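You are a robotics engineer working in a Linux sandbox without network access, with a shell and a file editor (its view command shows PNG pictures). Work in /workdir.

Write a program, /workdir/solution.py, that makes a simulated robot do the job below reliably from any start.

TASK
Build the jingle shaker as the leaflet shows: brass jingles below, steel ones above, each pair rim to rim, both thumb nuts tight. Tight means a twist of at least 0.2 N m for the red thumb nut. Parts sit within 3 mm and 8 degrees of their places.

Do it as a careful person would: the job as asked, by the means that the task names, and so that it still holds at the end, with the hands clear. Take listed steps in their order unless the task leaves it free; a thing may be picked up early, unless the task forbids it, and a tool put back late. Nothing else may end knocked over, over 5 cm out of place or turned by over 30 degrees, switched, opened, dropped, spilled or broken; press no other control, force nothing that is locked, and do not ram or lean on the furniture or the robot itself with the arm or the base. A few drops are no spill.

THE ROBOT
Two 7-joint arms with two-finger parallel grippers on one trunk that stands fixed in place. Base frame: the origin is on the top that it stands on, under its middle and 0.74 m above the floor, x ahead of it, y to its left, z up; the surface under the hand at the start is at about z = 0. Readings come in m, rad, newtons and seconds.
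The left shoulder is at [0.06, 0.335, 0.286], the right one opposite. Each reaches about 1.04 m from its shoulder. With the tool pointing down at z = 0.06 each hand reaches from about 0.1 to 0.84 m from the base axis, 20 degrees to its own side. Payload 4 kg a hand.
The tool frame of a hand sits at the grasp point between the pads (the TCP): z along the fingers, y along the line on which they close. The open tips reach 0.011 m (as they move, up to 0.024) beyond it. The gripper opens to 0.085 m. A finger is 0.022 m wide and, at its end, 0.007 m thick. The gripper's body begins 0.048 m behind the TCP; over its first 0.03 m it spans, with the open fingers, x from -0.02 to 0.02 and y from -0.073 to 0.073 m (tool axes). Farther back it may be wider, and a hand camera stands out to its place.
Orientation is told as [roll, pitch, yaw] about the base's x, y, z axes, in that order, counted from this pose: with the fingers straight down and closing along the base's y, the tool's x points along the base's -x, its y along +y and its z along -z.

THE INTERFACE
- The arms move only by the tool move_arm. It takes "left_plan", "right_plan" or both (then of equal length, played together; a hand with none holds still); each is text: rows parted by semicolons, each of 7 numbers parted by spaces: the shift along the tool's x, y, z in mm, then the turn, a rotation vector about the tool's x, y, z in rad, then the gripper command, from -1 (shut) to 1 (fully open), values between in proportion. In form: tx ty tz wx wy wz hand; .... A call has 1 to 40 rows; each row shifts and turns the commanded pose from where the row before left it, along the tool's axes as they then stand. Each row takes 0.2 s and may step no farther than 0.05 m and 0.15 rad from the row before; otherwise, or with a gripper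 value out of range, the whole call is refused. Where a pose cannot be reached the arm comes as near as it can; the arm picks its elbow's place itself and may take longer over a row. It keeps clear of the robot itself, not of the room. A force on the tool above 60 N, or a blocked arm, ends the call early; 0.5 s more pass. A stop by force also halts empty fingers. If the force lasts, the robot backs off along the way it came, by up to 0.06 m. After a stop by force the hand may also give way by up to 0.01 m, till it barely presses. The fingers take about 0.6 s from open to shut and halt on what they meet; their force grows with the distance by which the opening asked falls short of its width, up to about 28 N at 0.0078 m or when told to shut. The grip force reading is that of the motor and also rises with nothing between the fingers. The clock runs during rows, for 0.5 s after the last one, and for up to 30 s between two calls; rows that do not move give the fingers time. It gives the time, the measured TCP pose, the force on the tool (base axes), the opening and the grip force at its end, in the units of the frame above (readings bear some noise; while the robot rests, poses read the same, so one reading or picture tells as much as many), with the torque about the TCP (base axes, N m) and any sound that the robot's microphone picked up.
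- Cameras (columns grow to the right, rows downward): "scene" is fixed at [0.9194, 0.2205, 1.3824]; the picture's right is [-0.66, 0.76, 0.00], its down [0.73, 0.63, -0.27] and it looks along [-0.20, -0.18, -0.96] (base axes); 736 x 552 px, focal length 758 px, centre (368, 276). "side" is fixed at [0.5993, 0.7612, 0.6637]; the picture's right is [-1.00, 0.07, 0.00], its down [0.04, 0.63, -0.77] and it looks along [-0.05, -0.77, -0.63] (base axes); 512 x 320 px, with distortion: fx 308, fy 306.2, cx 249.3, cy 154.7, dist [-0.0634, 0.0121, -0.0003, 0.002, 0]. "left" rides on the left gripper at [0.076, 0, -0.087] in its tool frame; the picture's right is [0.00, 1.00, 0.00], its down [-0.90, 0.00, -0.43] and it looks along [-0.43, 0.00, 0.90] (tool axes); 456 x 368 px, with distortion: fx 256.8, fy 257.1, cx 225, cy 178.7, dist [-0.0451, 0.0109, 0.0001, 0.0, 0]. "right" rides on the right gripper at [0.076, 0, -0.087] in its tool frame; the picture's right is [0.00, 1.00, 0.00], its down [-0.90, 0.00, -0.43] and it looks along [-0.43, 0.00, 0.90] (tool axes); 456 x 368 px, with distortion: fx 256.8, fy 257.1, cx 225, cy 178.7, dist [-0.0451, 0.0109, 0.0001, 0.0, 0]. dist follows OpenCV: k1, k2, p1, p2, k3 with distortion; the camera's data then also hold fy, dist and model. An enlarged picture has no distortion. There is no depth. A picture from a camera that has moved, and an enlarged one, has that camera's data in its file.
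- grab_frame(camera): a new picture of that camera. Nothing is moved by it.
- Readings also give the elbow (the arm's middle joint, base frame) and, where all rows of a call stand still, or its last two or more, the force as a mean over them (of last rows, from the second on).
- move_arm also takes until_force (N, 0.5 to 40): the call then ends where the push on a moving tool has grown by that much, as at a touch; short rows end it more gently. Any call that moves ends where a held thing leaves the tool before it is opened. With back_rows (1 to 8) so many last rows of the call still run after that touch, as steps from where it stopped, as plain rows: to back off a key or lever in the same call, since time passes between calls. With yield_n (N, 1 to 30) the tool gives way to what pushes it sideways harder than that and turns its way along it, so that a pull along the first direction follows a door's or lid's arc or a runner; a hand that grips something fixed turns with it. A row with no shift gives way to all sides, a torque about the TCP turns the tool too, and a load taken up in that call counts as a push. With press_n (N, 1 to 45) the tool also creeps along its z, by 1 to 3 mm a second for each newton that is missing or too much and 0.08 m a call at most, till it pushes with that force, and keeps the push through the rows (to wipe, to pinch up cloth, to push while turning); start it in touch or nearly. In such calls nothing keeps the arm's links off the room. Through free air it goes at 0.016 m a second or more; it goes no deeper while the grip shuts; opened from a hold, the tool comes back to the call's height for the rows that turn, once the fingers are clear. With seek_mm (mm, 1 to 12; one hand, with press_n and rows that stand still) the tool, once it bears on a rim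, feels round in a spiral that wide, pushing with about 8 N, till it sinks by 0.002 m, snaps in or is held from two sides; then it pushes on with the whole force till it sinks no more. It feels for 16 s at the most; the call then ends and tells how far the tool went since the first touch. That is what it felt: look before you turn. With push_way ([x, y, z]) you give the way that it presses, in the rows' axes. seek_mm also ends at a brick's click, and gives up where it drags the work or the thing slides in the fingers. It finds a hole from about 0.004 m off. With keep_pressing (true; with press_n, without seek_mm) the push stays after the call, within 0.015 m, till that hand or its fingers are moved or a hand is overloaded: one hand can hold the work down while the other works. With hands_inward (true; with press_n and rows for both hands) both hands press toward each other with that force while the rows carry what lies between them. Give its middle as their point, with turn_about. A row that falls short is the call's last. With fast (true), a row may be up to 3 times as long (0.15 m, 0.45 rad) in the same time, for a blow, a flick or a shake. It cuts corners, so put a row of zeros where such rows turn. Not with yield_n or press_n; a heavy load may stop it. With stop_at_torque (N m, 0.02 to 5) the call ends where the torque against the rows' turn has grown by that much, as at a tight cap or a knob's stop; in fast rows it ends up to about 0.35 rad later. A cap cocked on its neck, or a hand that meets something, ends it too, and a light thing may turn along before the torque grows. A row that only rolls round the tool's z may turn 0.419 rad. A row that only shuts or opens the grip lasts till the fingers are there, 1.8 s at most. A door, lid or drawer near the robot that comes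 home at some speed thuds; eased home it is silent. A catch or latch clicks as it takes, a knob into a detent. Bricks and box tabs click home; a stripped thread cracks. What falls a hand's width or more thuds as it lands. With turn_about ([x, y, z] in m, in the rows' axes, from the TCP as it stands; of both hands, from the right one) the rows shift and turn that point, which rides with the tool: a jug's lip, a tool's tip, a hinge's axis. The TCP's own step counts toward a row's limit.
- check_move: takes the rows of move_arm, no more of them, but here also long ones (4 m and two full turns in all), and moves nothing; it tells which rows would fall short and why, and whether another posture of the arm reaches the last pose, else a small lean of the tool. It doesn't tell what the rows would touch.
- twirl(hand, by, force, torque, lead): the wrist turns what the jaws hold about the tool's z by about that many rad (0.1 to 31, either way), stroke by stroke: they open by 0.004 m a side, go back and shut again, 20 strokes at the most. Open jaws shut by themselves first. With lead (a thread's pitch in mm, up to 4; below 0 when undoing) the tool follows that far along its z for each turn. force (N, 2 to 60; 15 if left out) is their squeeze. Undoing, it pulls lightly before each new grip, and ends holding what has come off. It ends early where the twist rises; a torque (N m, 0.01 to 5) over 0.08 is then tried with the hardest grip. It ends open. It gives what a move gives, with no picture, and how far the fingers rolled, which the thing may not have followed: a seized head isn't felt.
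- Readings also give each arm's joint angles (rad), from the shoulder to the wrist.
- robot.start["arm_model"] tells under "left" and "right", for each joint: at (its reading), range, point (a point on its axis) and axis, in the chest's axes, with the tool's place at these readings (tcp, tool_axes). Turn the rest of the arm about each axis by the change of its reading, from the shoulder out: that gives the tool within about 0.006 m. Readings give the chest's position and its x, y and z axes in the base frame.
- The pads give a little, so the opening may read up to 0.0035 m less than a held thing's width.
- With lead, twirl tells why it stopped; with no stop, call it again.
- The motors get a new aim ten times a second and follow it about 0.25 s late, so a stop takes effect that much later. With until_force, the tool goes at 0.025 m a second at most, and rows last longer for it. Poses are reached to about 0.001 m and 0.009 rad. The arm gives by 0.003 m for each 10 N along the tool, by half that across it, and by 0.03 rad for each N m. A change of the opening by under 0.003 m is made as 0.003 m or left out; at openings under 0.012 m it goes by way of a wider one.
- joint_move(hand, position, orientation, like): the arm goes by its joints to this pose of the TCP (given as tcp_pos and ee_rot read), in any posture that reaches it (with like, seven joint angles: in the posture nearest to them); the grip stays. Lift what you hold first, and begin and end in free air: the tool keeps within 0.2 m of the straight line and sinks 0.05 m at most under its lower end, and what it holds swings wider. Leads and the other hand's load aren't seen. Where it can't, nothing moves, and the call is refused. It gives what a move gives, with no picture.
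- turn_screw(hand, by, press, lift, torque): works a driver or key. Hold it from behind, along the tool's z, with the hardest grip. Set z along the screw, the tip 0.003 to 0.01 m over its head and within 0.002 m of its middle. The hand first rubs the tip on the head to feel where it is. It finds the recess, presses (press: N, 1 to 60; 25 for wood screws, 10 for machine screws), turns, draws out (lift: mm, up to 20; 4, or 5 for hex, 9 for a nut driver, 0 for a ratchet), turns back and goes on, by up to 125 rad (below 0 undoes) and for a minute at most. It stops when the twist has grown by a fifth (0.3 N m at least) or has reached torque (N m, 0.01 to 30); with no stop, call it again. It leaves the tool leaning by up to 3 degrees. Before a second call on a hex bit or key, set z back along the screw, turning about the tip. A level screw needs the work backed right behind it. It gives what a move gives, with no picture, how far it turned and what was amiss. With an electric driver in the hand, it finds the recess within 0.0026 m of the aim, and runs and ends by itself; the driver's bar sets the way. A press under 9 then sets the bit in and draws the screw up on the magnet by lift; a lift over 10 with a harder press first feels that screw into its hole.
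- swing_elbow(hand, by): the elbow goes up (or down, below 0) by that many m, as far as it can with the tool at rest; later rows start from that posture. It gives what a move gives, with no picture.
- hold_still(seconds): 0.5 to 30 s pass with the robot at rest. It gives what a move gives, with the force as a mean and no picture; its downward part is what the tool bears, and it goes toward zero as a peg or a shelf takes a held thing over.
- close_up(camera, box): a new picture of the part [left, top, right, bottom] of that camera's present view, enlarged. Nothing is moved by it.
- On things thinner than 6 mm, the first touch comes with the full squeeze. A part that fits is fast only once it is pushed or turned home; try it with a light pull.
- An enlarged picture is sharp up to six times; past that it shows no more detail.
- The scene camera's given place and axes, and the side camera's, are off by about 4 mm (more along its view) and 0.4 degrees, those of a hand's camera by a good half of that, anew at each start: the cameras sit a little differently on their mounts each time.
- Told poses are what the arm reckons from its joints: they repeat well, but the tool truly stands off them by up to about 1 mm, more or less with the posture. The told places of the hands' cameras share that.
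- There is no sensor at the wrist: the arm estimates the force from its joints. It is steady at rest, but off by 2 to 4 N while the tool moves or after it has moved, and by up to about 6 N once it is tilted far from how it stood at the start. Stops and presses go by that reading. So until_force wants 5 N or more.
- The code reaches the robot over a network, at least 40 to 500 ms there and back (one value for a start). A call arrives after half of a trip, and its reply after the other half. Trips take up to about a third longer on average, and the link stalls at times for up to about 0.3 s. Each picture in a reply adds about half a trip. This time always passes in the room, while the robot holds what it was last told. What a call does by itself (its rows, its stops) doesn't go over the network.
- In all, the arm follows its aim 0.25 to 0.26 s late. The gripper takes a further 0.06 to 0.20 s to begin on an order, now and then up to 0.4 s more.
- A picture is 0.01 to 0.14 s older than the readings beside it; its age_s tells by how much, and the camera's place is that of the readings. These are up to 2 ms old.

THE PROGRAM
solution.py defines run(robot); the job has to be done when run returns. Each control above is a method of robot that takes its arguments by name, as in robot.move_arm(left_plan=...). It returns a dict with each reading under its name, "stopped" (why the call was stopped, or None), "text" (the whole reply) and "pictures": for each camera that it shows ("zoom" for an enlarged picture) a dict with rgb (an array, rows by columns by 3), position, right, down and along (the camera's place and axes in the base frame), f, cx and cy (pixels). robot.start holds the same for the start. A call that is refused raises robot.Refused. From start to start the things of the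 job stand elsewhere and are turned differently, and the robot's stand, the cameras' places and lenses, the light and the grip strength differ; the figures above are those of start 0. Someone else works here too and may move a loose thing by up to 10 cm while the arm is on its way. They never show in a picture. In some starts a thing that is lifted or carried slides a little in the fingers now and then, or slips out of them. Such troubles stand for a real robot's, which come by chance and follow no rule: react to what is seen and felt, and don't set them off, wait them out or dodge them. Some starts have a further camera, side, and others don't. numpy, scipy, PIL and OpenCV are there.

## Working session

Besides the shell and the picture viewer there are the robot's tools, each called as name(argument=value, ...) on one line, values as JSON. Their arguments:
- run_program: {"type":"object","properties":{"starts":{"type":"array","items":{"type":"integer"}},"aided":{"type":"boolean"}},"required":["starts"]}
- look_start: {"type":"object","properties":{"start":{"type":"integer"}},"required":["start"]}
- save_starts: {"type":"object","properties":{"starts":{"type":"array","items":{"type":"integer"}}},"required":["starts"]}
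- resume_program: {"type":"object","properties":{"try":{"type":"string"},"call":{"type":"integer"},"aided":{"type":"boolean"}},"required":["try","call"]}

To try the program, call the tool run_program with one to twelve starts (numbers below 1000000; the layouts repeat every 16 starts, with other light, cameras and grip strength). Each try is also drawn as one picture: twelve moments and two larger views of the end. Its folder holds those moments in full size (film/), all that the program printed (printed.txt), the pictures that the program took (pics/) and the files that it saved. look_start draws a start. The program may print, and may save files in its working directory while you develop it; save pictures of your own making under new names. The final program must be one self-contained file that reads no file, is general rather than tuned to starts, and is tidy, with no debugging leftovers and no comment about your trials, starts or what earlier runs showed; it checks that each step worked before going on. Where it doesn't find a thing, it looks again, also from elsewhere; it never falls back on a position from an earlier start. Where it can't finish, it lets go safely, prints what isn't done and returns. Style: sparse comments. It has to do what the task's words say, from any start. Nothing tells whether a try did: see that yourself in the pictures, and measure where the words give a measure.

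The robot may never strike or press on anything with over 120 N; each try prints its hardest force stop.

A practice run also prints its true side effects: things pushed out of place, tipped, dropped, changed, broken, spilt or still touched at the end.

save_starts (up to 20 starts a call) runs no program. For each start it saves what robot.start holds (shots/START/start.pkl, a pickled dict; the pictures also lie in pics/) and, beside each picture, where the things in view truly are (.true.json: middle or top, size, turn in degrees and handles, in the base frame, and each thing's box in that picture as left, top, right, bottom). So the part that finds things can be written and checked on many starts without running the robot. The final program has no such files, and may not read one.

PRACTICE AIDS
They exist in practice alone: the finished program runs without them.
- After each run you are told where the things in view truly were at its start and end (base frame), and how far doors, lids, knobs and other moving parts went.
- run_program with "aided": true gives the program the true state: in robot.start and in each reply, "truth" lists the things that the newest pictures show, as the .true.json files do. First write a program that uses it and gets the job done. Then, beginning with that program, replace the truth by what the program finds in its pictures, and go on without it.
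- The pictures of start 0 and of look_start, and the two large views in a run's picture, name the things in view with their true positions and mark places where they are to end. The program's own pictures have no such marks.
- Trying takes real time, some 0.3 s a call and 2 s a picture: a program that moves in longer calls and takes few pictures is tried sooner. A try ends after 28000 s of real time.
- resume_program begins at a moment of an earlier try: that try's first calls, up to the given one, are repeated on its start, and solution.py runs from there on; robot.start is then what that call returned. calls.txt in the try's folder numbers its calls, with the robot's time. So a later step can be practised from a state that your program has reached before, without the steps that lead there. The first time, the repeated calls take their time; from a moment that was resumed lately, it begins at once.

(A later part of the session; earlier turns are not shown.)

run_program(starts=[8,0,5,58,38,34,27,44,19,20,21,17])

```text
start 8: the program ran to its end; ended at 1820 s after 963 calls; force stops 0; side effects: none; picture: runs/022_start8/film.png
truly, at the start (base frame, m): shaker frame middle [0.534, -0.028, 0.051], turned -15.0 degrees; brass jingle middle [0.706, -0.35, 0.025], turned -178.0 degrees; brass jingle middle [0.703, -0.274, 0.025], turned -178.0 degrees; brass jingle middle [0.7, -0.198, 0.025], turned -178.0 degrees; brass jingle middle [0.63, -0.353, 0.021], turned -178.0 degrees; brass jingle middle [0.627, -0.277, 0.021], turned -178.0 degrees; brass jingle middle [0.624, -0.201, 0.021], turned -178.0 degrees; shaker spacer middle [0.526, 0.184, 0.01], turned -174.0 degrees; shaker spacer middle [0.628, 0.286, 0.022], turned -175.0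 degrees; yellow shaker rail middle [0.514, 0.334, 0.026], turned -175.0 degrees; steel jingle middle [0.554, -0.356, 0.025], turned -178.0 degrees; steel jingle middle [0.551, -0.28, 0.025], turned -178.0 degrees; steel jingle middle [0.548, -0.204, 0.025], turned -178.0 degrees; steel jingle middle [0.478, -0.359, 0.021], turned -178.0 degrees; steel jingle middle [0.475, -0.283, 0.021], turned -178.0 degrees; steel jingle middle [0.472, -0.207, 0.021], turned -178.0 degrees
truly, at the end (base frame, m): shaker frame middle [0.536, -0.03, 0.051], turned -15.0 degrees; brass jingle middle [0.547, -0.034, 0.021], turned -177.0 degrees; brass jingle middle [0.492, -0.019, 0.021], turned -178.0 degrees; brass jingle middle [0.438, -0.003, 0.021], turned -179.0 degrees; brass jingle middle [0.547, -0.032, 0.026], turned -178.0 degrees; brass jingle middle [0.493, -0.019, 0.026], turned -178.0 degrees; brass jingle middle [0.438, -0.003, 0.026], turned 176.0 degrees; shaker spacer middle [0.388, 0.01, 0.031], turned 153.0 degrees; shaker spacer middle [0.597, -0.046, 0.067], turned -173.0 degrees; yellow shaker rail middle [0.492, -0.018, 0.049], turned 165.0 degrees; steel jingle middle [0.546, -0.033, 0.062], turned 118.0 degrees; steel jingle middle [0.493, -0.019, 0.057], turned -178.0 degrees; steel jingle middle [0.439, -0.004, 0.057], turned -178.0 degrees; steel jingle middle [0.547, -0.032, 0.057], turned -122.0 degrees; steel jingle middle [0.492, -0.018, 0.062], turned -178.0 degrees; steel jingle middle [0.439, -0.005, 0.062], turned -178.0 degrees
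Setback: dropped on purpose
Setback: stopped in row 12 (right hand): the held thing left the tool; the commanded pose is now the measured one
Setback: the fingers did not close on the dome
Setback: the fingers met something beside the cup
Setback: the fingers met something beside the cup
Setback: the fingers met something beside the cup
Setback: dropped on purpose
Setback: stopped in row 16 (right hand): the held thing left the tool; the commanded pose is now the measured one
The shaker is built and both nuts are tight.

start 0: the program ran to its end; ended at 744 s after 373 calls; force stops 0; side effects: none; picture: runs/022_start0/film.png
truly, at the start (base frame, m): shaker frame middle [0.533, -0.049, 0.051], turned -34.0 degrees; brass jingle middle [0.696, -0.418, 0.025], turned -178.0 degrees; brass jingle middle [0.693, -0.342, 0.025], turned -178.0 degrees; brass jingle middle [0.69, -0.266, 0.025], turned -178.0 degrees; brass jingle middle [0.62, -0.421, 0.021], turned -178.0 degrees; brass jingle middle [0.617, -0.345, 0.021], turned -178.0 degrees; brass jingle middle [0.614, -0.269, 0.021], turned -178.0 degrees; shaker spacer middle [0.548, 0.11, 0.013], turned 4.0 degrees; shaker spacer middle [0.622, 0.264, 0.022], turned -173.0 degrees; yellow shaker rail middle [0.506, 0.308, 0.026], turned -173.0 degrees; steel jingle middle [0.544, -0.424, 0.025], turned -178.0 degrees; steel jingle middle [0.541, -0.348, 0.025], turned -178.0 degrees; steel jingle middle [0.538, -0.272, 0.025], turned -178.0 degrees; steel jingle middle [0.468, -0.427, 0.021], turned -178.0 degrees; steel jingle middle [0.465, -0.351, 0.021], turned -178.0 degrees; steel jingle middle [0.462, -0.275, 0.021], turned -178.0 degrees
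truly, at the end (base frame, m): shaker frame middle [0.534, -0.049, 0.051], turned -34.0 degrees; brass jingle middle [0.497, -0.025, 0.021], turned 178.0 degrees; brass jingle middle [0.658, -0.212, 0.008], turned -170.0 degrees; brass jingle middle [0.451, 0.008, 0.021], turned 179.0 degrees; brass jingle middle [0.45, 0.007, 0.026], turned 178.0 degrees; brass jingle middle [0.543, -0.054, 0.021], turned -91.0 degrees; brass jingle middle [0.615, -0.203, 0.003], turned -144.0 degrees; shaker spacer middle [0.548, 0.11, 0.013], turned 4.0 degrees; shaker spacer middle [0.622, 0.264, 0.022], turned -173.0 degrees; yellow shaker rail middle [0.506, 0.308, 0.026], turned -173.0 degrees; steel jingle middle [0.543, -0.425, 0.025], turned -178.0 degrees; steel jingle middle [0.54, -0.35, 0.025], turned -178.0 degrees; steel jingle middle [0.538, -0.274, 0.025], turned -178.0 degrees; steel jingle middle [0.467, -0.428, 0.021], turned -178.0 degrees; steel jingle middle [0.464, -0.352, 0.021], turned -178.0 degrees; steel jingle middle [0.462, -0.276, 0.021], turned -178.0 degrees
Setback: the cup slipped out
Setback: the dome slipped out
Setback: the fingers did not close on the dome
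Setback: the fingers did not close on the dome
Setback: the fingers did not close on the dome
Setback: the fingers did not close on the dome
Setback: the right arm did not get where it was sent
Setback: the fingers did not close on the dome
Setback: the fingers did not close on the dome
Not done. Parts not put on: brass dome, brass dome, black spacer, black spacer, yellow rail, steel cup, steel cup, steel cup, steel dome, steel dome, steel dome, black spacer, black spacer, green rail, red nut, red nut. Nuts not tight: 2.

start 5: the program ran to its end; ended at 2149 s after 1199 calls; force stops 0; side effects: none; picture: runs/022_start5/film.png
truly, at the start (base frame, m): shaker frame middle [0.477, -0.148, 0.051], turned -175.0 degrees; brass jingle middle [0.641, -0.471, 0.025], turned 172.0 degrees; brass jingle middle [0.651, -0.395, 0.025], turned 172.0 degrees; brass jingle middle [0.662, -0.32, 0.025], turned 172.0 degrees; brass jingle middle [0.566, -0.46, 0.021], turned 172.0 degrees; brass jingle middle [0.576, -0.385, 0.021], turned 172.0 degrees; brass jingle middle [0.587, -0.31, 0.021], turned 172.0 degrees; shaker spacer middle [0.555, 0.161, 0.022], turned -62.0 degrees; shaker spacer middle [0.66, 0.231, 0.022], turned 179.0 degrees; yellow shaker rail middle [0.55, 0.289, 0.026], turned 179.0 degrees; steel jingle middle [0.49, -0.45, 0.025], turned 172.0 degrees; steel jingle middle [0.501, -0.374, 0.025], turned 172.0 degrees; steel jingle middle [0.511, -0.299, 0.025], turned 172.0 degrees; steel jingle middle [0.415, -0.439, 0.021], turned 172.0 degrees; steel jingle middle [0.426, -0.364, 0.021], turned 172.0 degrees; steel jingle middle [0.436, -0.289, 0.021], turned 172.0 degrees
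truly, at the end (base frame, m): shaker frame middle [0.478, -0.147, 0.051], turned -174.0 degrees; brass jingle middle [0.468, -0.148, 0.021], turned -165.0 degrees; brass jingle middle [0.524, -0.142, 0.021], turned 176.0 degrees; brass jingle middle [0.579, -0.138, 0.021], turned 159.0 degrees; brass jingle middle [0.467, -0.147, 0.026], turned -30.0 degrees; brass jingle middle [0.522, -0.143, 0.026], turned 177.0 degrees; brass jingle middle [0.578, -0.138, 0.026], turned 176.0 degrees; shaker spacer middle [0.416, -0.154, 0.031], turned -72.0 degrees; shaker spacer middle [0.416, -0.153, 0.067], turned 5.0 degrees; yellow shaker rail middle [0.523, -0.143, 0.049], turned -174.0 degrees; steel jingle middle [0.468, -0.148, 0.057], turned 179.0 degrees; steel jingle middle [0.524, -0.143, 0.057], turned 177.0 degrees; steel jingle middle [0.58, -0.138, 0.057], turned 176.0 degrees; steel jingle middle [0.467, -0.149, 0.062], turned 178.0 degrees; steel jingle middle [0.523, -0.144, 0.062], turned 178.0 degrees; steel jingle middle [0.579, -0.138, 0.062], turned 176.0 degrees
Setback: the cup slipped out
Setback: the cup slipped out
Setback: the dome slipped out
Setback: the fingers met something beside the cup
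Setback: the fingers met something beside the cup
Setback: the spacer slipped out
Setback: the rail slipped out
Setback: the spacer slipped out
Setback: the spacer slipped out
Setback: the rail slipped out
Setback: the nut slipped out
Setback: the nut slipped out
Setback: no red nut is to be found
Setback: no red nut is to be found
Setback: no red nut is to be found
Setback: no red nut is to be found
Setback: no red nut is to be found
Setback: no red nut is to be found
Not done. Parts not put on: red nut. Nuts not tight: 2.

start 58: the program ran to its end; ended at 954 s after 594 calls; force stops 0; side effects: none; picture: runs/022_start58/film.png
truly, at the start (base frame, m): shaker frame middle [0.434, 0.04, 0.051], turned -147.0 degrees; brass jingle middle [0.828, -0.12, 0.025], turned -128.0 degrees; brass jingle middle [0.769, -0.073, 0.025], turned -128.0 degrees; brass jingle middle [0.709, -0.026, 0.025], turned -128.0 degrees; brass jingle middle [0.781, -0.18, 0.021], turned -128.0 degrees; brass jingle middle [0.722, -0.133, 0.021], turned -128.0 degrees; brass jingle middle [0.662, -0.085, 0.021], turned -128.0 degrees; shaker spacer middle [0.391, 0.225, 0.013], turned 28.0 degrees; shaker spacer middle [0.372, 0.276, 0.022], turned 89.0 degrees; yellow shaker rail middle [0.213, 0.247, 0.026], turned -131.0 degrees; steel jingle middle [0.734, -0.239, 0.025], turned -128.0 degrees; steel jingle middle [0.675, -0.192, 0.025], turned -128.0 degrees; steel jingle middle [0.615, -0.145, 0.025], turned -128.0 degrees; steel jingle middle [0.687, -0.299, 0.021], turned -128.0 degrees; steel jingle middle [0.628, -0.252, 0.021], turned -128.0 degrees; steel jingle middle [0.568, -0.205, 0.021], turned -128.0 degrees
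truly, at the end (base frame, m): shaker frame middle [0.433, 0.041, 0.051], turned -147.0 degrees; brass jingle middle [0.424, 0.035, 0.021], turned -140.0 degrees; brass jingle middle [0.47, 0.066, 0.021], turned -140.0 degrees; brass jingle middle [0.517, 0.096, 0.021], turned -125.0 degrees; brass jingle middle [0.423, 0.036, 0.026], turned -126.0 degrees; brass jingle middle [0.471, 0.065, 0.026], turned -127.0 degrees; brass jingle middle [0.517, 0.096, 0.026], turned -126.0 degrees; shaker spacer middle [0.38, 0.007, 0.031], turned 31.0 degrees; shaker spacer middle [0.562, 0.124, 0.067], turned 92.0 degrees; yellow shaker rail middle [0.471, 0.065, 0.049], turned -147.0 degrees; steel jingle middle [0.425, 0.034, 0.057], turned -124.0 degrees; steel jingle middle [0.472, 0.065, 0.057], turned -126.0 degrees; steel jingle middle [0.518, 0.096, 0.057], turned -125.0 degrees; steel jingle middle [0.424, 0.035, 0.062], turned -124.0 degrees; steel jingle middle [0.471, 0.065, 0.062], turned -123.0 degrees; steel jingle middle [0.518, 0.096, 0.062], turned -126.0 degrees
Setback: the right arm did not get where it was sent
Setback: the right arm did not get where it was sent
Setback: the right arm did not get where it was sent
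Setback: the right arm did not get where it was sent
Setback: the right arm did not get where it was sent
Setback: the right arm did not get where it was sent
Setback: the right arm did not get where it was sent
Not done. Parts not put on: green rail, red nut, red nut. Nuts not tight: 2.

start 38: the program ran to its end; ended at 1241 s after 718 calls; force stops 0; side effects: none; picture: runs/022_start38/film.png
truly, at the start (base frame, m): shaker frame middle [0.458, -0.062, 0.051], turned 32.0 degrees; brass jingle middle [0.581, -0.511, 0.025], turned 174.0 degrees; brass jingle middle [0.59, -0.435, 0.025], turned 174.0 degrees; brass jingle middle [0.598, -0.36, 0.025], turned 174.0 degrees; brass jingle middle [0.506, -0.503, 0.021], turned 174.0 degrees; brass jingle middle [0.514, -0.427, 0.021], turned 174.0 degrees; brass jingle middle [0.522, -0.351, 0.021], turned 174.0 degrees; shaker spacer middle [0.617, 0.078, 0.013], turned -168.0 degrees; shaker spacer middle [0.631, 0.174, 0.022], turned 176.0 degrees; yellow shaker rail middle [0.525, 0.238, 0.026], turned 176.0 degrees; steel jingle middle [0.43, -0.494, 0.025], turned 174.0 degrees; steel jingle middle [0.438, -0.419, 0.025], turned 174.0 degrees; steel jingle middle [0.447, -0.343, 0.025], turned 174.0 degrees; steel jingle middle [0.355, -0.486, 0.021], turned 174.0 degrees; steel jingle middle [0.363, -0.41, 0.021], turned 174.0 degrees; steel jingle middle [0.371, -0.335, 0.021], turned 174.0 degrees
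truly, at the end (base frame, m): shaker frame middle [0.458, -0.063, 0.051], turned 31.0 degrees; brass jingle middle [0.468, -0.056, 0.021], turned 177.0 degrees; brass jingle middle [0.42, -0.085, 0.021], turned 176.0 degrees; brass jingle middle [0.373, -0.115, 0.021], turned 174.0 degrees; brass jingle middle [0.468, -0.056, 0.026], turned -158.0 degrees; brass jingle middle [0.42, -0.085, 0.026], turned -157.0 degrees; brass jingle middle [0.372, -0.114, 0.026], turned 175.0 degrees; shaker spacer middle [0.513, -0.03, 0.031], turned -167.0 degrees; shaker spacer middle [0.512, -0.03, 0.067], turned 178.0 degrees; yellow shaker rail middle [0.42, -0.086, 0.049], turned -149.0 degrees; steel jingle middle [0.468, -0.056, 0.057], turned -125.0 degrees; steel jingle middle [0.419, -0.085, 0.057], turned 176.0 degrees; steel jingle middle [0.372, -0.114, 0.057], turned 174.0 degrees; steel jingle middle [0.419, -0.086, 0.062], turned 175.0 degrees; steel jingle middle [0.468, -0.056, 0.062], turned 176.0 degrees; steel jingle middle [0.372, -0.115, 0.062], turned 174.0 degrees
The shaker is built and both nuts are tight.

start 34: the program ran to its end; ended at 1455 s after 760 calls; force stops 0; side effects: none; picture: runs/022_start34/film.png
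truly, at the start (base frame, m): shaker frame middle [0.488, -0.05, 0.051], turned 93.0 degrees; brass jingle middle [0.669, -0.439, 0.025], turned 179.0 degrees; brass jingle middle [0.669, -0.363, 0.025], turned 179.0 degrees; brass jingle middle [0.67, -0.287, 0.025], turned 179.0 degrees; brass jingle middle [0.593, -0.438, 0.021], turned 179.0 degrees; brass jingle middle [0.593, -0.362, 0.021], turned 179.0 degrees; brass jingle middle [0.594, -0.286, 0.021], turned 179.0 degrees; shaker spacer middle [0.648, 0.065, 0.013], turned 114.0 degrees; shaker spacer middle [0.7, 0.336, 0.01], turned 97.0 degrees; yellow shaker rail middle [0.522, 0.293, 0.026], turned -176.0 degrees; steel jingle middle [0.517, -0.437, 0.025], turned 179.0 degrees; steel jingle middle [0.517, -0.361, 0.025], turned 179.0 degrees; steel jingle middle [0.518, -0.285, 0.025], turned 179.0 degrees; steel jingle middle [0.441, -0.436, 0.021], turned 179.0 degrees; steel jingle middle [0.441, -0.36, 0.021], turned 179.0 degrees; steel jingle middle [0.442, -0.284, 0.021], turned 179.0 degrees
truly, at the end (base frame, m): shaker frame middle [0.487, -0.052, 0.051], turned 93.0 degrees; brass jingle middle [0.487, -0.04, 0.021], turned -132.0 degrees; brass jingle middle [0.489, -0.097, 0.021], turned 137.0 degrees; brass jingle middle [0.492, -0.152, 0.021], turned 152.0 degrees; brass jingle middle [0.487, -0.042, 0.026], turned 152.0 degrees; brass jingle middle [0.489, -0.097, 0.026], turned 152.0 degrees; brass jingle middle [0.492, -0.154, 0.026], turned 152.0 degrees; shaker spacer middle [0.484, 0.011, 0.031], turned 102.0 degrees; shaker spacer middle [0.484, 0.011, 0.067], turned 15.0 degrees; yellow shaker rail middle [0.489, -0.097, 0.049], turned 93.0 degrees; steel jingle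 middle [0.487, -0.04, 0.057], turned 152.0 degrees; steel jingle middle [0.489, -0.098, 0.057], turned 138.0 degrees; steel jingle middle [0.492, -0.154, 0.057], turned 152.0 degrees; steel jingle middle [0.486, -0.041, 0.062], turned 166.0 degrees; steel jingle middle [0.489, -0.097, 0.062], turned -177.0 degrees; steel jingle middle [0.492, -0.153, 0.062], turned 152.0 degrees
Setback: the spacer is not where it was
The shaker is built and both nuts are tight.

start 27: the program ran to its end; ended at 1425 s after 851 calls; force stops 0; side effects: none; picture: runs/022_start27/film.png
truly, at the start (base frame, m): shaker frame middle [0.553, -0.064, 0.051], turned -7.0 degrees; brass jingle middle [0.669, -0.432, 0.025], turned -173.0 degrees; brass jingle middle [0.66, -0.357, 0.025], turned -173.0 degrees; brass jingle middle [0.651, -0.281, 0.025], turned -173.0 degrees; brass jingle middle [0.593, -0.441, 0.021], turned -173.0 degrees; brass jingle middle [0.584, -0.366, 0.021], turned -173.0 degrees; brass jingle middle [0.575, -0.29, 0.021], turned -173.0 degrees; shaker spacer middle [0.628, 0.003, 0.013], turned -98.0 degrees; shaker spacer middle [0.699, 0.184, 0.022], turned -72.0 degrees; yellow shaker rail middle [0.556, 0.253, 0.026], turned 177.0 degrees; steel jingle middle [0.518, -0.45, 0.025], turned -173.0 degrees; steel jingle middle [0.509, -0.375, 0.025], turned -173.0 degrees; steel jingle middle [0.5, -0.299, 0.025], turned -173.0 degrees; steel jingle middle [0.442, -0.459, 0.021], turned -173.0 degrees; steel jingle middle [0.433, -0.384, 0.021], turned -173.0 degrees; steel jingle middle [0.424, -0.308, 0.021], turned -173.0 degrees
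truly, at the end (base frame, m): shaker frame middle [0.555, -0.062, 0.051], turned -7.0 degrees; brass jingle middle [0.567, -0.064, 0.021], turned -165.0 degrees; brass jingle middle [0.511, -0.058, 0.021], turned -170.0 degrees; brass jingle middle [0.455, -0.05, 0.021], turned -164.0 degrees; brass jingle middle [0.566, -0.065, 0.026], turned -169.0 degrees; brass jingle middle [0.51, -0.056, 0.026], turned -144.0 degrees; brass jingle middle [0.455, -0.05, 0.026], turned -160.0 degrees; shaker spacer middle [0.404, -0.043, 0.031], turned -112.0 degrees; shaker spacer middle [0.618, -0.071, 0.067], turned -79.0 degrees; yellow shaker rail middle [0.511, -0.057, 0.049], turned 173.0 degrees; steel jingle middle [0.566, -0.064, 0.057], turned -163.0 degrees; steel jingle middle [0.512, -0.057, 0.057], turned -166.0 degrees; steel jingle middle [0.456, -0.05, 0.057], turned -168.0 degrees; steel jingle middle [0.567, -0.064, 0.062], turned -176.0 degrees; steel jingle middle [0.511, -0.058, 0.062], turned -164.0 degrees; steel jingle middle [0.455, -0.05, 0.062], turned -165.0 degrees
Setback: stopped in row 10 (left hand): the held thing left the tool; the commanded pose is now the measured one
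Setback: the fingers met something at the handle
The shaker is built and both nuts are tight.

start 44: the program ran to its end; ended at 1210 s after 717 calls; force stops 0; side effects: none; picture: runs/022_start44/film.png
truly, at the start (base frame, m): shaker frame middle [0.457, -0.162, 0.051], turned 173.0 degrees; brass jingle middle [0.628, -0.417, 0.025], turned -177.0 degrees; brass jingle middle [0.624, -0.341, 0.025], turned -177.0 degrees; brass jingle middle [0.62, -0.265, 0.025], turned -177.0 degrees; brass jingle middle [0.552, -0.421, 0.021], turned -177.0 degrees; brass jingle middle [0.548, -0.345, 0.021], turned -177.0 degrees; brass jingle middle [0.544, -0.269, 0.021], turned -177.0 degrees; shaker spacer middle [0.63, 0.082, 0.013], turned 132.0 degrees; shaker spacer middle [0.698, 0.187, 0.013], turned -171.0 degrees; yellow shaker rail middle [0.523, 0.297, 0.026], turned 178.0 degrees; steel jingle middle [0.476, -0.425, 0.025], turned -177.0 degrees; steel jingle middle [0.472, -0.349, 0.025], turned -177.0 degrees; steel jingle middle [0.468, -0.273, 0.025], turned -177.0 degrees; steel jingle middle [0.4, -0.428, 0.021], turned -177.0 degrees; steel jingle middle [0.396, -0.353, 0.021], turned -177.0 degrees; steel jingle middle [0.392, -0.277, 0.021], turned -177.0 degrees
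truly, at the end (base frame, m): shaker frame middle [0.458, -0.162, 0.051], turned 173.0 degrees; brass jingle middle [0.447, -0.162, 0.021], turned -168.0 degrees; brass jingle middle [0.502, -0.168, 0.021], turned -169.0 degrees; brass jingle middle [0.558, -0.174, 0.021], turned -169.0 degrees; brass jingle middle [0.446, -0.162, 0.026], turned -168.0 degrees; brass jingle middle [0.502, -0.168, 0.026], turned -168.0 degrees; brass jingle middle [0.557, -0.175, 0.026], turned -169.0 degrees; shaker spacer middle [0.395, -0.154, 0.031], turned 126.0 degrees; shaker spacer middle [0.61, -0.181, 0.067], turned -178.0 degrees; yellow shaker rail middle [0.502, -0.168, 0.049], turned 173.0 degrees; steel jingle middle [0.447, -0.162, 0.057], turned 175.0 degrees; steel jingle middle [0.502, -0.168, 0.057], turned 177.0 degrees; steel jingle middle [0.558, -0.175, 0.057], turned 171.0 degrees; steel jingle middle [0.447, -0.162, 0.062], turned 176.0 degrees; steel jingle middle [0.502, -0.168, 0.062], turned 173.0 degrees; steel jingle middle [0.558, -0.174, 0.062], turned -166.0 degrees
The shaker is built and both nuts are tight.

start 19: the program ran to its end; ended at 1229 s after 771 calls; force stops 0; side effects: none; picture: runs/022_start19/film.png
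truly, at the start (base frame, m): shaker frame middle [0.456, -0.059, 0.051], turned 171.0 degrees; brass jingle middle [0.569, -0.421, 0.025], turned 171.0 degrees; brass jingle middle [0.581, -0.346, 0.025], turned 171.0 degrees; brass jingle middle [0.594, -0.271, 0.025], turned 171.0 degrees; brass jingle middle [0.494, -0.409, 0.021], turned 171.0 degrees; brass jingle middle [0.506, -0.334, 0.021], turned 171.0 degrees; brass jingle middle [0.519, -0.259, 0.021], turned 171.0 degrees; shaker spacer middle [0.588, 0.114, 0.013], turned -113.0 degrees; shaker spacer middle [0.655, 0.215, 0.022], turned -39.0 degrees; yellow shaker rail middle [0.529, 0.305, 0.026], turned 175.0 degrees; steel jingle middle [0.419, -0.396, 0.025], turned 171.0 degrees; steel jingle middle [0.431, -0.321, 0.025], turned 171.0 degrees; steel jingle middle [0.444, -0.246, 0.025], turned 171.0 degrees; steel jingle middle [0.344, -0.384, 0.021], turned 171.0 degrees; steel jingle middle [0.356, -0.309, 0.021], turned 171.0 degrees; steel jingle middle [0.369, -0.234, 0.021], turned 171.0 degrees
truly, at the end (base frame, m): shaker frame middle [0.455, -0.059, 0.051], turned 172.0 degrees; brass jingle middle [0.443, -0.057, 0.021], turned -178.0 degrees; brass jingle middle [0.5, -0.065, 0.021], turned 177.0 degrees; brass jingle middle [0.555, -0.071, 0.021], turned 177.0 degrees; brass jingle middle [0.443, -0.057, 0.026], turned 166.0 degrees; brass jingle middle [0.498, -0.064, 0.026], turned 177.0 degrees; brass jingle middle [0.554, -0.072, 0.026], turned 176.0 degrees; shaker spacer middle [0.392, -0.05, 0.031], turned -120.0 degrees; shaker spacer middle [0.392, -0.05, 0.067], turned -33.0 degrees; yellow shaker rail middle [0.499, -0.064, 0.049], turned 172.0 degrees; steel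 jingle middle [0.444, -0.057, 0.057], turned 178.0 degrees; steel jingle middle [0.499, -0.065, 0.057], turned 178.0 degrees; steel jingle middle [0.555, -0.073, 0.057], turned 179.0 degrees; steel jingle middle [0.444, -0.057, 0.062], turned 174.0 degrees; steel jingle middle [0.499, -0.064, 0.062], turned 177.0 degrees; steel jingle middle [0.554, -0.072, 0.062], turned 178.0 degrees
The shaker is built and both nuts are tight.

start 20: the program ran to its end; ended at 1734 s after 884 calls; force stops 0; side effects: none; picture: runs/022_start20/film.png
truly, at the start (base frame, m): shaker frame middle [0.56, -0.084, 0.051], turned 3.0 degrees; brass jingle middle [0.673, -0.472, 0.025], turned 172.0 degrees; brass jingle middle [0.683, -0.396, 0.025], turned 172.0 degrees; brass jingle middle [0.694, -0.321, 0.025], turned 172.0 degrees; brass jingle middle [0.598, -0.461, 0.021], turned 172.0 degrees; brass jingle middle [0.608, -0.386, 0.021], turned 172.0 degrees; brass jingle middle [0.618, -0.311, 0.021], turned 172.0 degrees; shaker spacer middle [0.634, 0.039, 0.013], turned 140.0 degrees; shaker spacer middle [0.695, 0.193, 0.022], turned 97.0 degrees; yellow shaker rail middle [0.541, 0.29, 0.026], turned -179.0 degrees; steel jingle middle [0.523, -0.451, 0.025], turned 172.0 degrees; steel jingle middle [0.533, -0.376, 0.025], turned 172.0 degrees; steel jingle middle [0.543, -0.3, 0.025], turned 172.0 degrees; steel jingle middle [0.447, -0.441, 0.021], turned 172.0 degrees; steel jingle middle [0.458, -0.365, 0.021], turned 172.0 degrees; steel jingle middle [0.468, -0.29, 0.021], turned 172.0 degrees
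truly, at the end (base frame, m): shaker frame middle [0.561, -0.083, 0.051], turned 2.0 degrees; brass jingle middle [0.517, -0.084, 0.021], turned 176.0 degrees; brass jingle middle [0.572, -0.083, 0.021], turned 175.0 degrees; brass jingle middle [0.46, -0.086, 0.021], turned 170.0 degrees; brass jingle middle [0.516, -0.085, 0.026], turned 176.0 degrees; brass jingle middle [0.572, -0.083, 0.026], turned -174.0 degrees; brass jingle middle [0.461, -0.086, 0.026], turned 41.0 degrees; shaker spacer middle [0.624, -0.081, 0.031], turned 141.0 degrees; shaker spacer middle [0.695, 0.193, 0.022], turned 97.0 degrees; yellow shaker rail middle [0.516, -0.084, 0.049], turned -178.0 degrees; steel jingle middle [0.573, -0.082, 0.057], turned 175.0 degrees; steel jingle middle [0.516, -0.083, 0.057], turned 174.0 degrees; steel jingle middle [0.461, -0.086, 0.057], turned -149.0 degrees; steel jingle middle [0.516, -0.084, 0.062], turned 175.0 degrees; steel jingle middle [0.405, -0.279, 0.003], turned 58.0 degrees; steel jingle middle [0.46, -0.086, 0.062], turned 175.0 degrees
Setback: stopped in row 17 (right hand): the held thing left the tool; the commanded pose is now the measured one
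Setback: the dome slipped out
Setback: the dome slipped out
Setback: the spacer slipped out
Setback: the rail slipped out
Setback: the cup slipped out
Setback: the fingers met something beside the cup
Setback: the fingers met something beside the cup
Setback: the dome slipped out
Setback: the left arm did not get where it was sent
Setback: the fingers met something beside the cup
Setback: the fingers met something beside the cup
Setback: the fingers met something beside the cup
Setback: the fingers met something beside the cup
Setback: the fingers met something beside the cup
Setback: the fingers met something beside the cup
Not done. Parts not put on: steel dome, black spacer, black spacer, green rail, red nut, red nut. Nuts not tight: 2.

start 21: the program ran to its end; ended at 1171 s after 711 calls; force stops 0; side effects: none; picture: runs/022_start21/film.png
truly, at the start (base frame, m): shaker frame middle [0.477, -0.148, 0.051], turned -175.0 degrees; brass jingle middle [0.641, -0.471, 0.025], turned 172.0 degrees; brass jingle middle [0.651, -0.395, 0.025], turned 172.0 degrees; brass jingle middle [0.662, -0.32, 0.025], turned 172.0 degrees; brass jingle middle [0.566, -0.46, 0.021], turned 172.0 degrees; brass jingle middle [0.576, -0.385, 0.021], turned 172.0 degrees; brass jingle middle [0.587, -0.31, 0.021], turned 172.0 degrees; shaker spacer middle [0.555, 0.161, 0.022], turned -62.0 degrees; shaker spacer middle [0.66, 0.231, 0.022], turned 179.0 degrees; yellow shaker rail middle [0.55, 0.289, 0.026], turned 179.0 degrees; steel jingle middle [0.49, -0.45, 0.025], turned 172.0 degrees; steel jingle middle [0.501, -0.374, 0.025], turned 172.0 degrees; steel jingle middle [0.511, -0.299, 0.025], turned 172.0 degrees; steel jingle middle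 [0.415, -0.439, 0.021], turned 172.0 degrees; steel jingle middle [0.426, -0.364, 0.021], turned 172.0 degrees; steel jingle middle [0.436, -0.289, 0.021], turned 172.0 degrees
truly, at the end (base frame, m): shaker frame middle [0.478, -0.147, 0.051], turned -174.0 degrees; brass jingle middle [0.468, -0.149, 0.021], turned 180.0 degrees; brass jingle middle [0.524, -0.142, 0.021], turned 177.0 degrees; brass jingle middle [0.579, -0.137, 0.021], turned 177.0 degrees; brass jingle middle [0.468, -0.149, 0.026], turned -179.0 degrees; brass jingle middle [0.523, -0.143, 0.026], turned 176.0 degrees; brass jingle middle [0.579, -0.137, 0.026], turned 178.0 degrees; shaker spacer middle [0.416, -0.154, 0.031], turned -56.0 degrees; shaker spacer middle [0.416, -0.154, 0.067], turned -174.0 degrees; yellow shaker rail middle [0.523, -0.142, 0.049], turned -174.0 degrees; steel jingle middle [0.467, -0.149, 0.057], turned -179.0 degrees; steel jingle middle [0.523, -0.143, 0.057], turned 175.0 degrees; steel jingle middle [0.579, -0.137, 0.057], turned 177.0 degrees; steel jingle middle [0.468, -0.149, 0.062], turned 180.0 degrees; steel jingle middle [0.523, -0.143, 0.062], turned 177.0 degrees; steel jingle middle [0.579, -0.137, 0.062], turned 178.0 degrees
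The shaker is built and both nuts are tight.

start 17: the program ran to its end; ended at 1173 s after 748 calls; force stops 0; side effects: none; picture: runs/022_start17/film.png
truly, at the start (base frame, m): shaker frame middle [0.494, -0.003, 0.051], turned -160.0 degrees; brass jingle middle [0.649, -0.476, 0.025], turned 172.0 degrees; brass jingle middle [0.66, -0.401, 0.025], turned 172.0 degrees; brass jingle middle [0.671, -0.326, 0.025], turned 172.0 degrees; brass jingle middle [0.574, -0.465, 0.021], turned 172.0 degrees; brass jingle middle [0.585, -0.39, 0.021], turned 172.0 degrees; brass jingle middle [0.596, -0.315, 0.021], turned 172.0 degrees; shaker spacer middle [0.604, 0.183, 0.022], turned 101.0 degrees; shaker spacer middle [0.667, 0.229, 0.022], turned 72.0 degrees; yellow shaker rail middle [0.512, 0.291, 0.026], turned -179.0 degrees; steel jingle middle [0.499, -0.455, 0.025], turned 172.0 degrees; steel jingle middle [0.51, -0.379, 0.025], turned 172.0 degrees; steel jingle middle [0.521, -0.304, 0.025], turned 172.0 degrees; steel jingle middle [0.424, -0.444, 0.021], turned 172.0 degrees; steel jingle middle [0.434, -0.369, 0.021], turned 172.0 degrees; steel jingle middle [0.445, -0.293, 0.021], turned 172.0 degrees
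truly, at the end (base frame, m): shaker frame middle [0.496, -0.005, 0.051], turned -163.0 degrees; brass jingle middle [0.486, -0.009, 0.021], turned 175.0 degrees; brass jingle middle [0.539, 0.008, 0.021], turned 173.0 degrees; brass jingle middle [0.593, 0.025, 0.021], turned 172.0 degrees; brass jingle middle [0.486, -0.009, 0.026], turned 178.0 degrees; brass jingle middle [0.539, 0.008, 0.026], turned 173.0 degrees; brass jingle middle [0.592, 0.025, 0.026], turned 175.0 degrees; shaker spacer middle [0.436, -0.024, 0.031], turned 103.0 degrees; shaker spacer middle [0.642, 0.042, 0.067], turned 77.0 degrees; yellow shaker rail middle [0.54, 0.009, 0.049], turned -162.0 degrees; steel jingle middle [0.487, -0.008, 0.057], turned 176.0 degrees; steel jingle middle [0.54, 0.008, 0.057], turned 173.0 degrees; steel jingle middle [0.593, 0.025, 0.057], turned 174.0 degrees; steel jingle middle [0.486, -0.009, 0.062], turned 174.0 degrees; steel jingle middle [0.539, 0.009, 0.062], turned 174.0 degrees; steel jingle middle [0.593, 0.025, 0.062], turned 173.0 degrees
The shaker is built and both nuts are tight.
```

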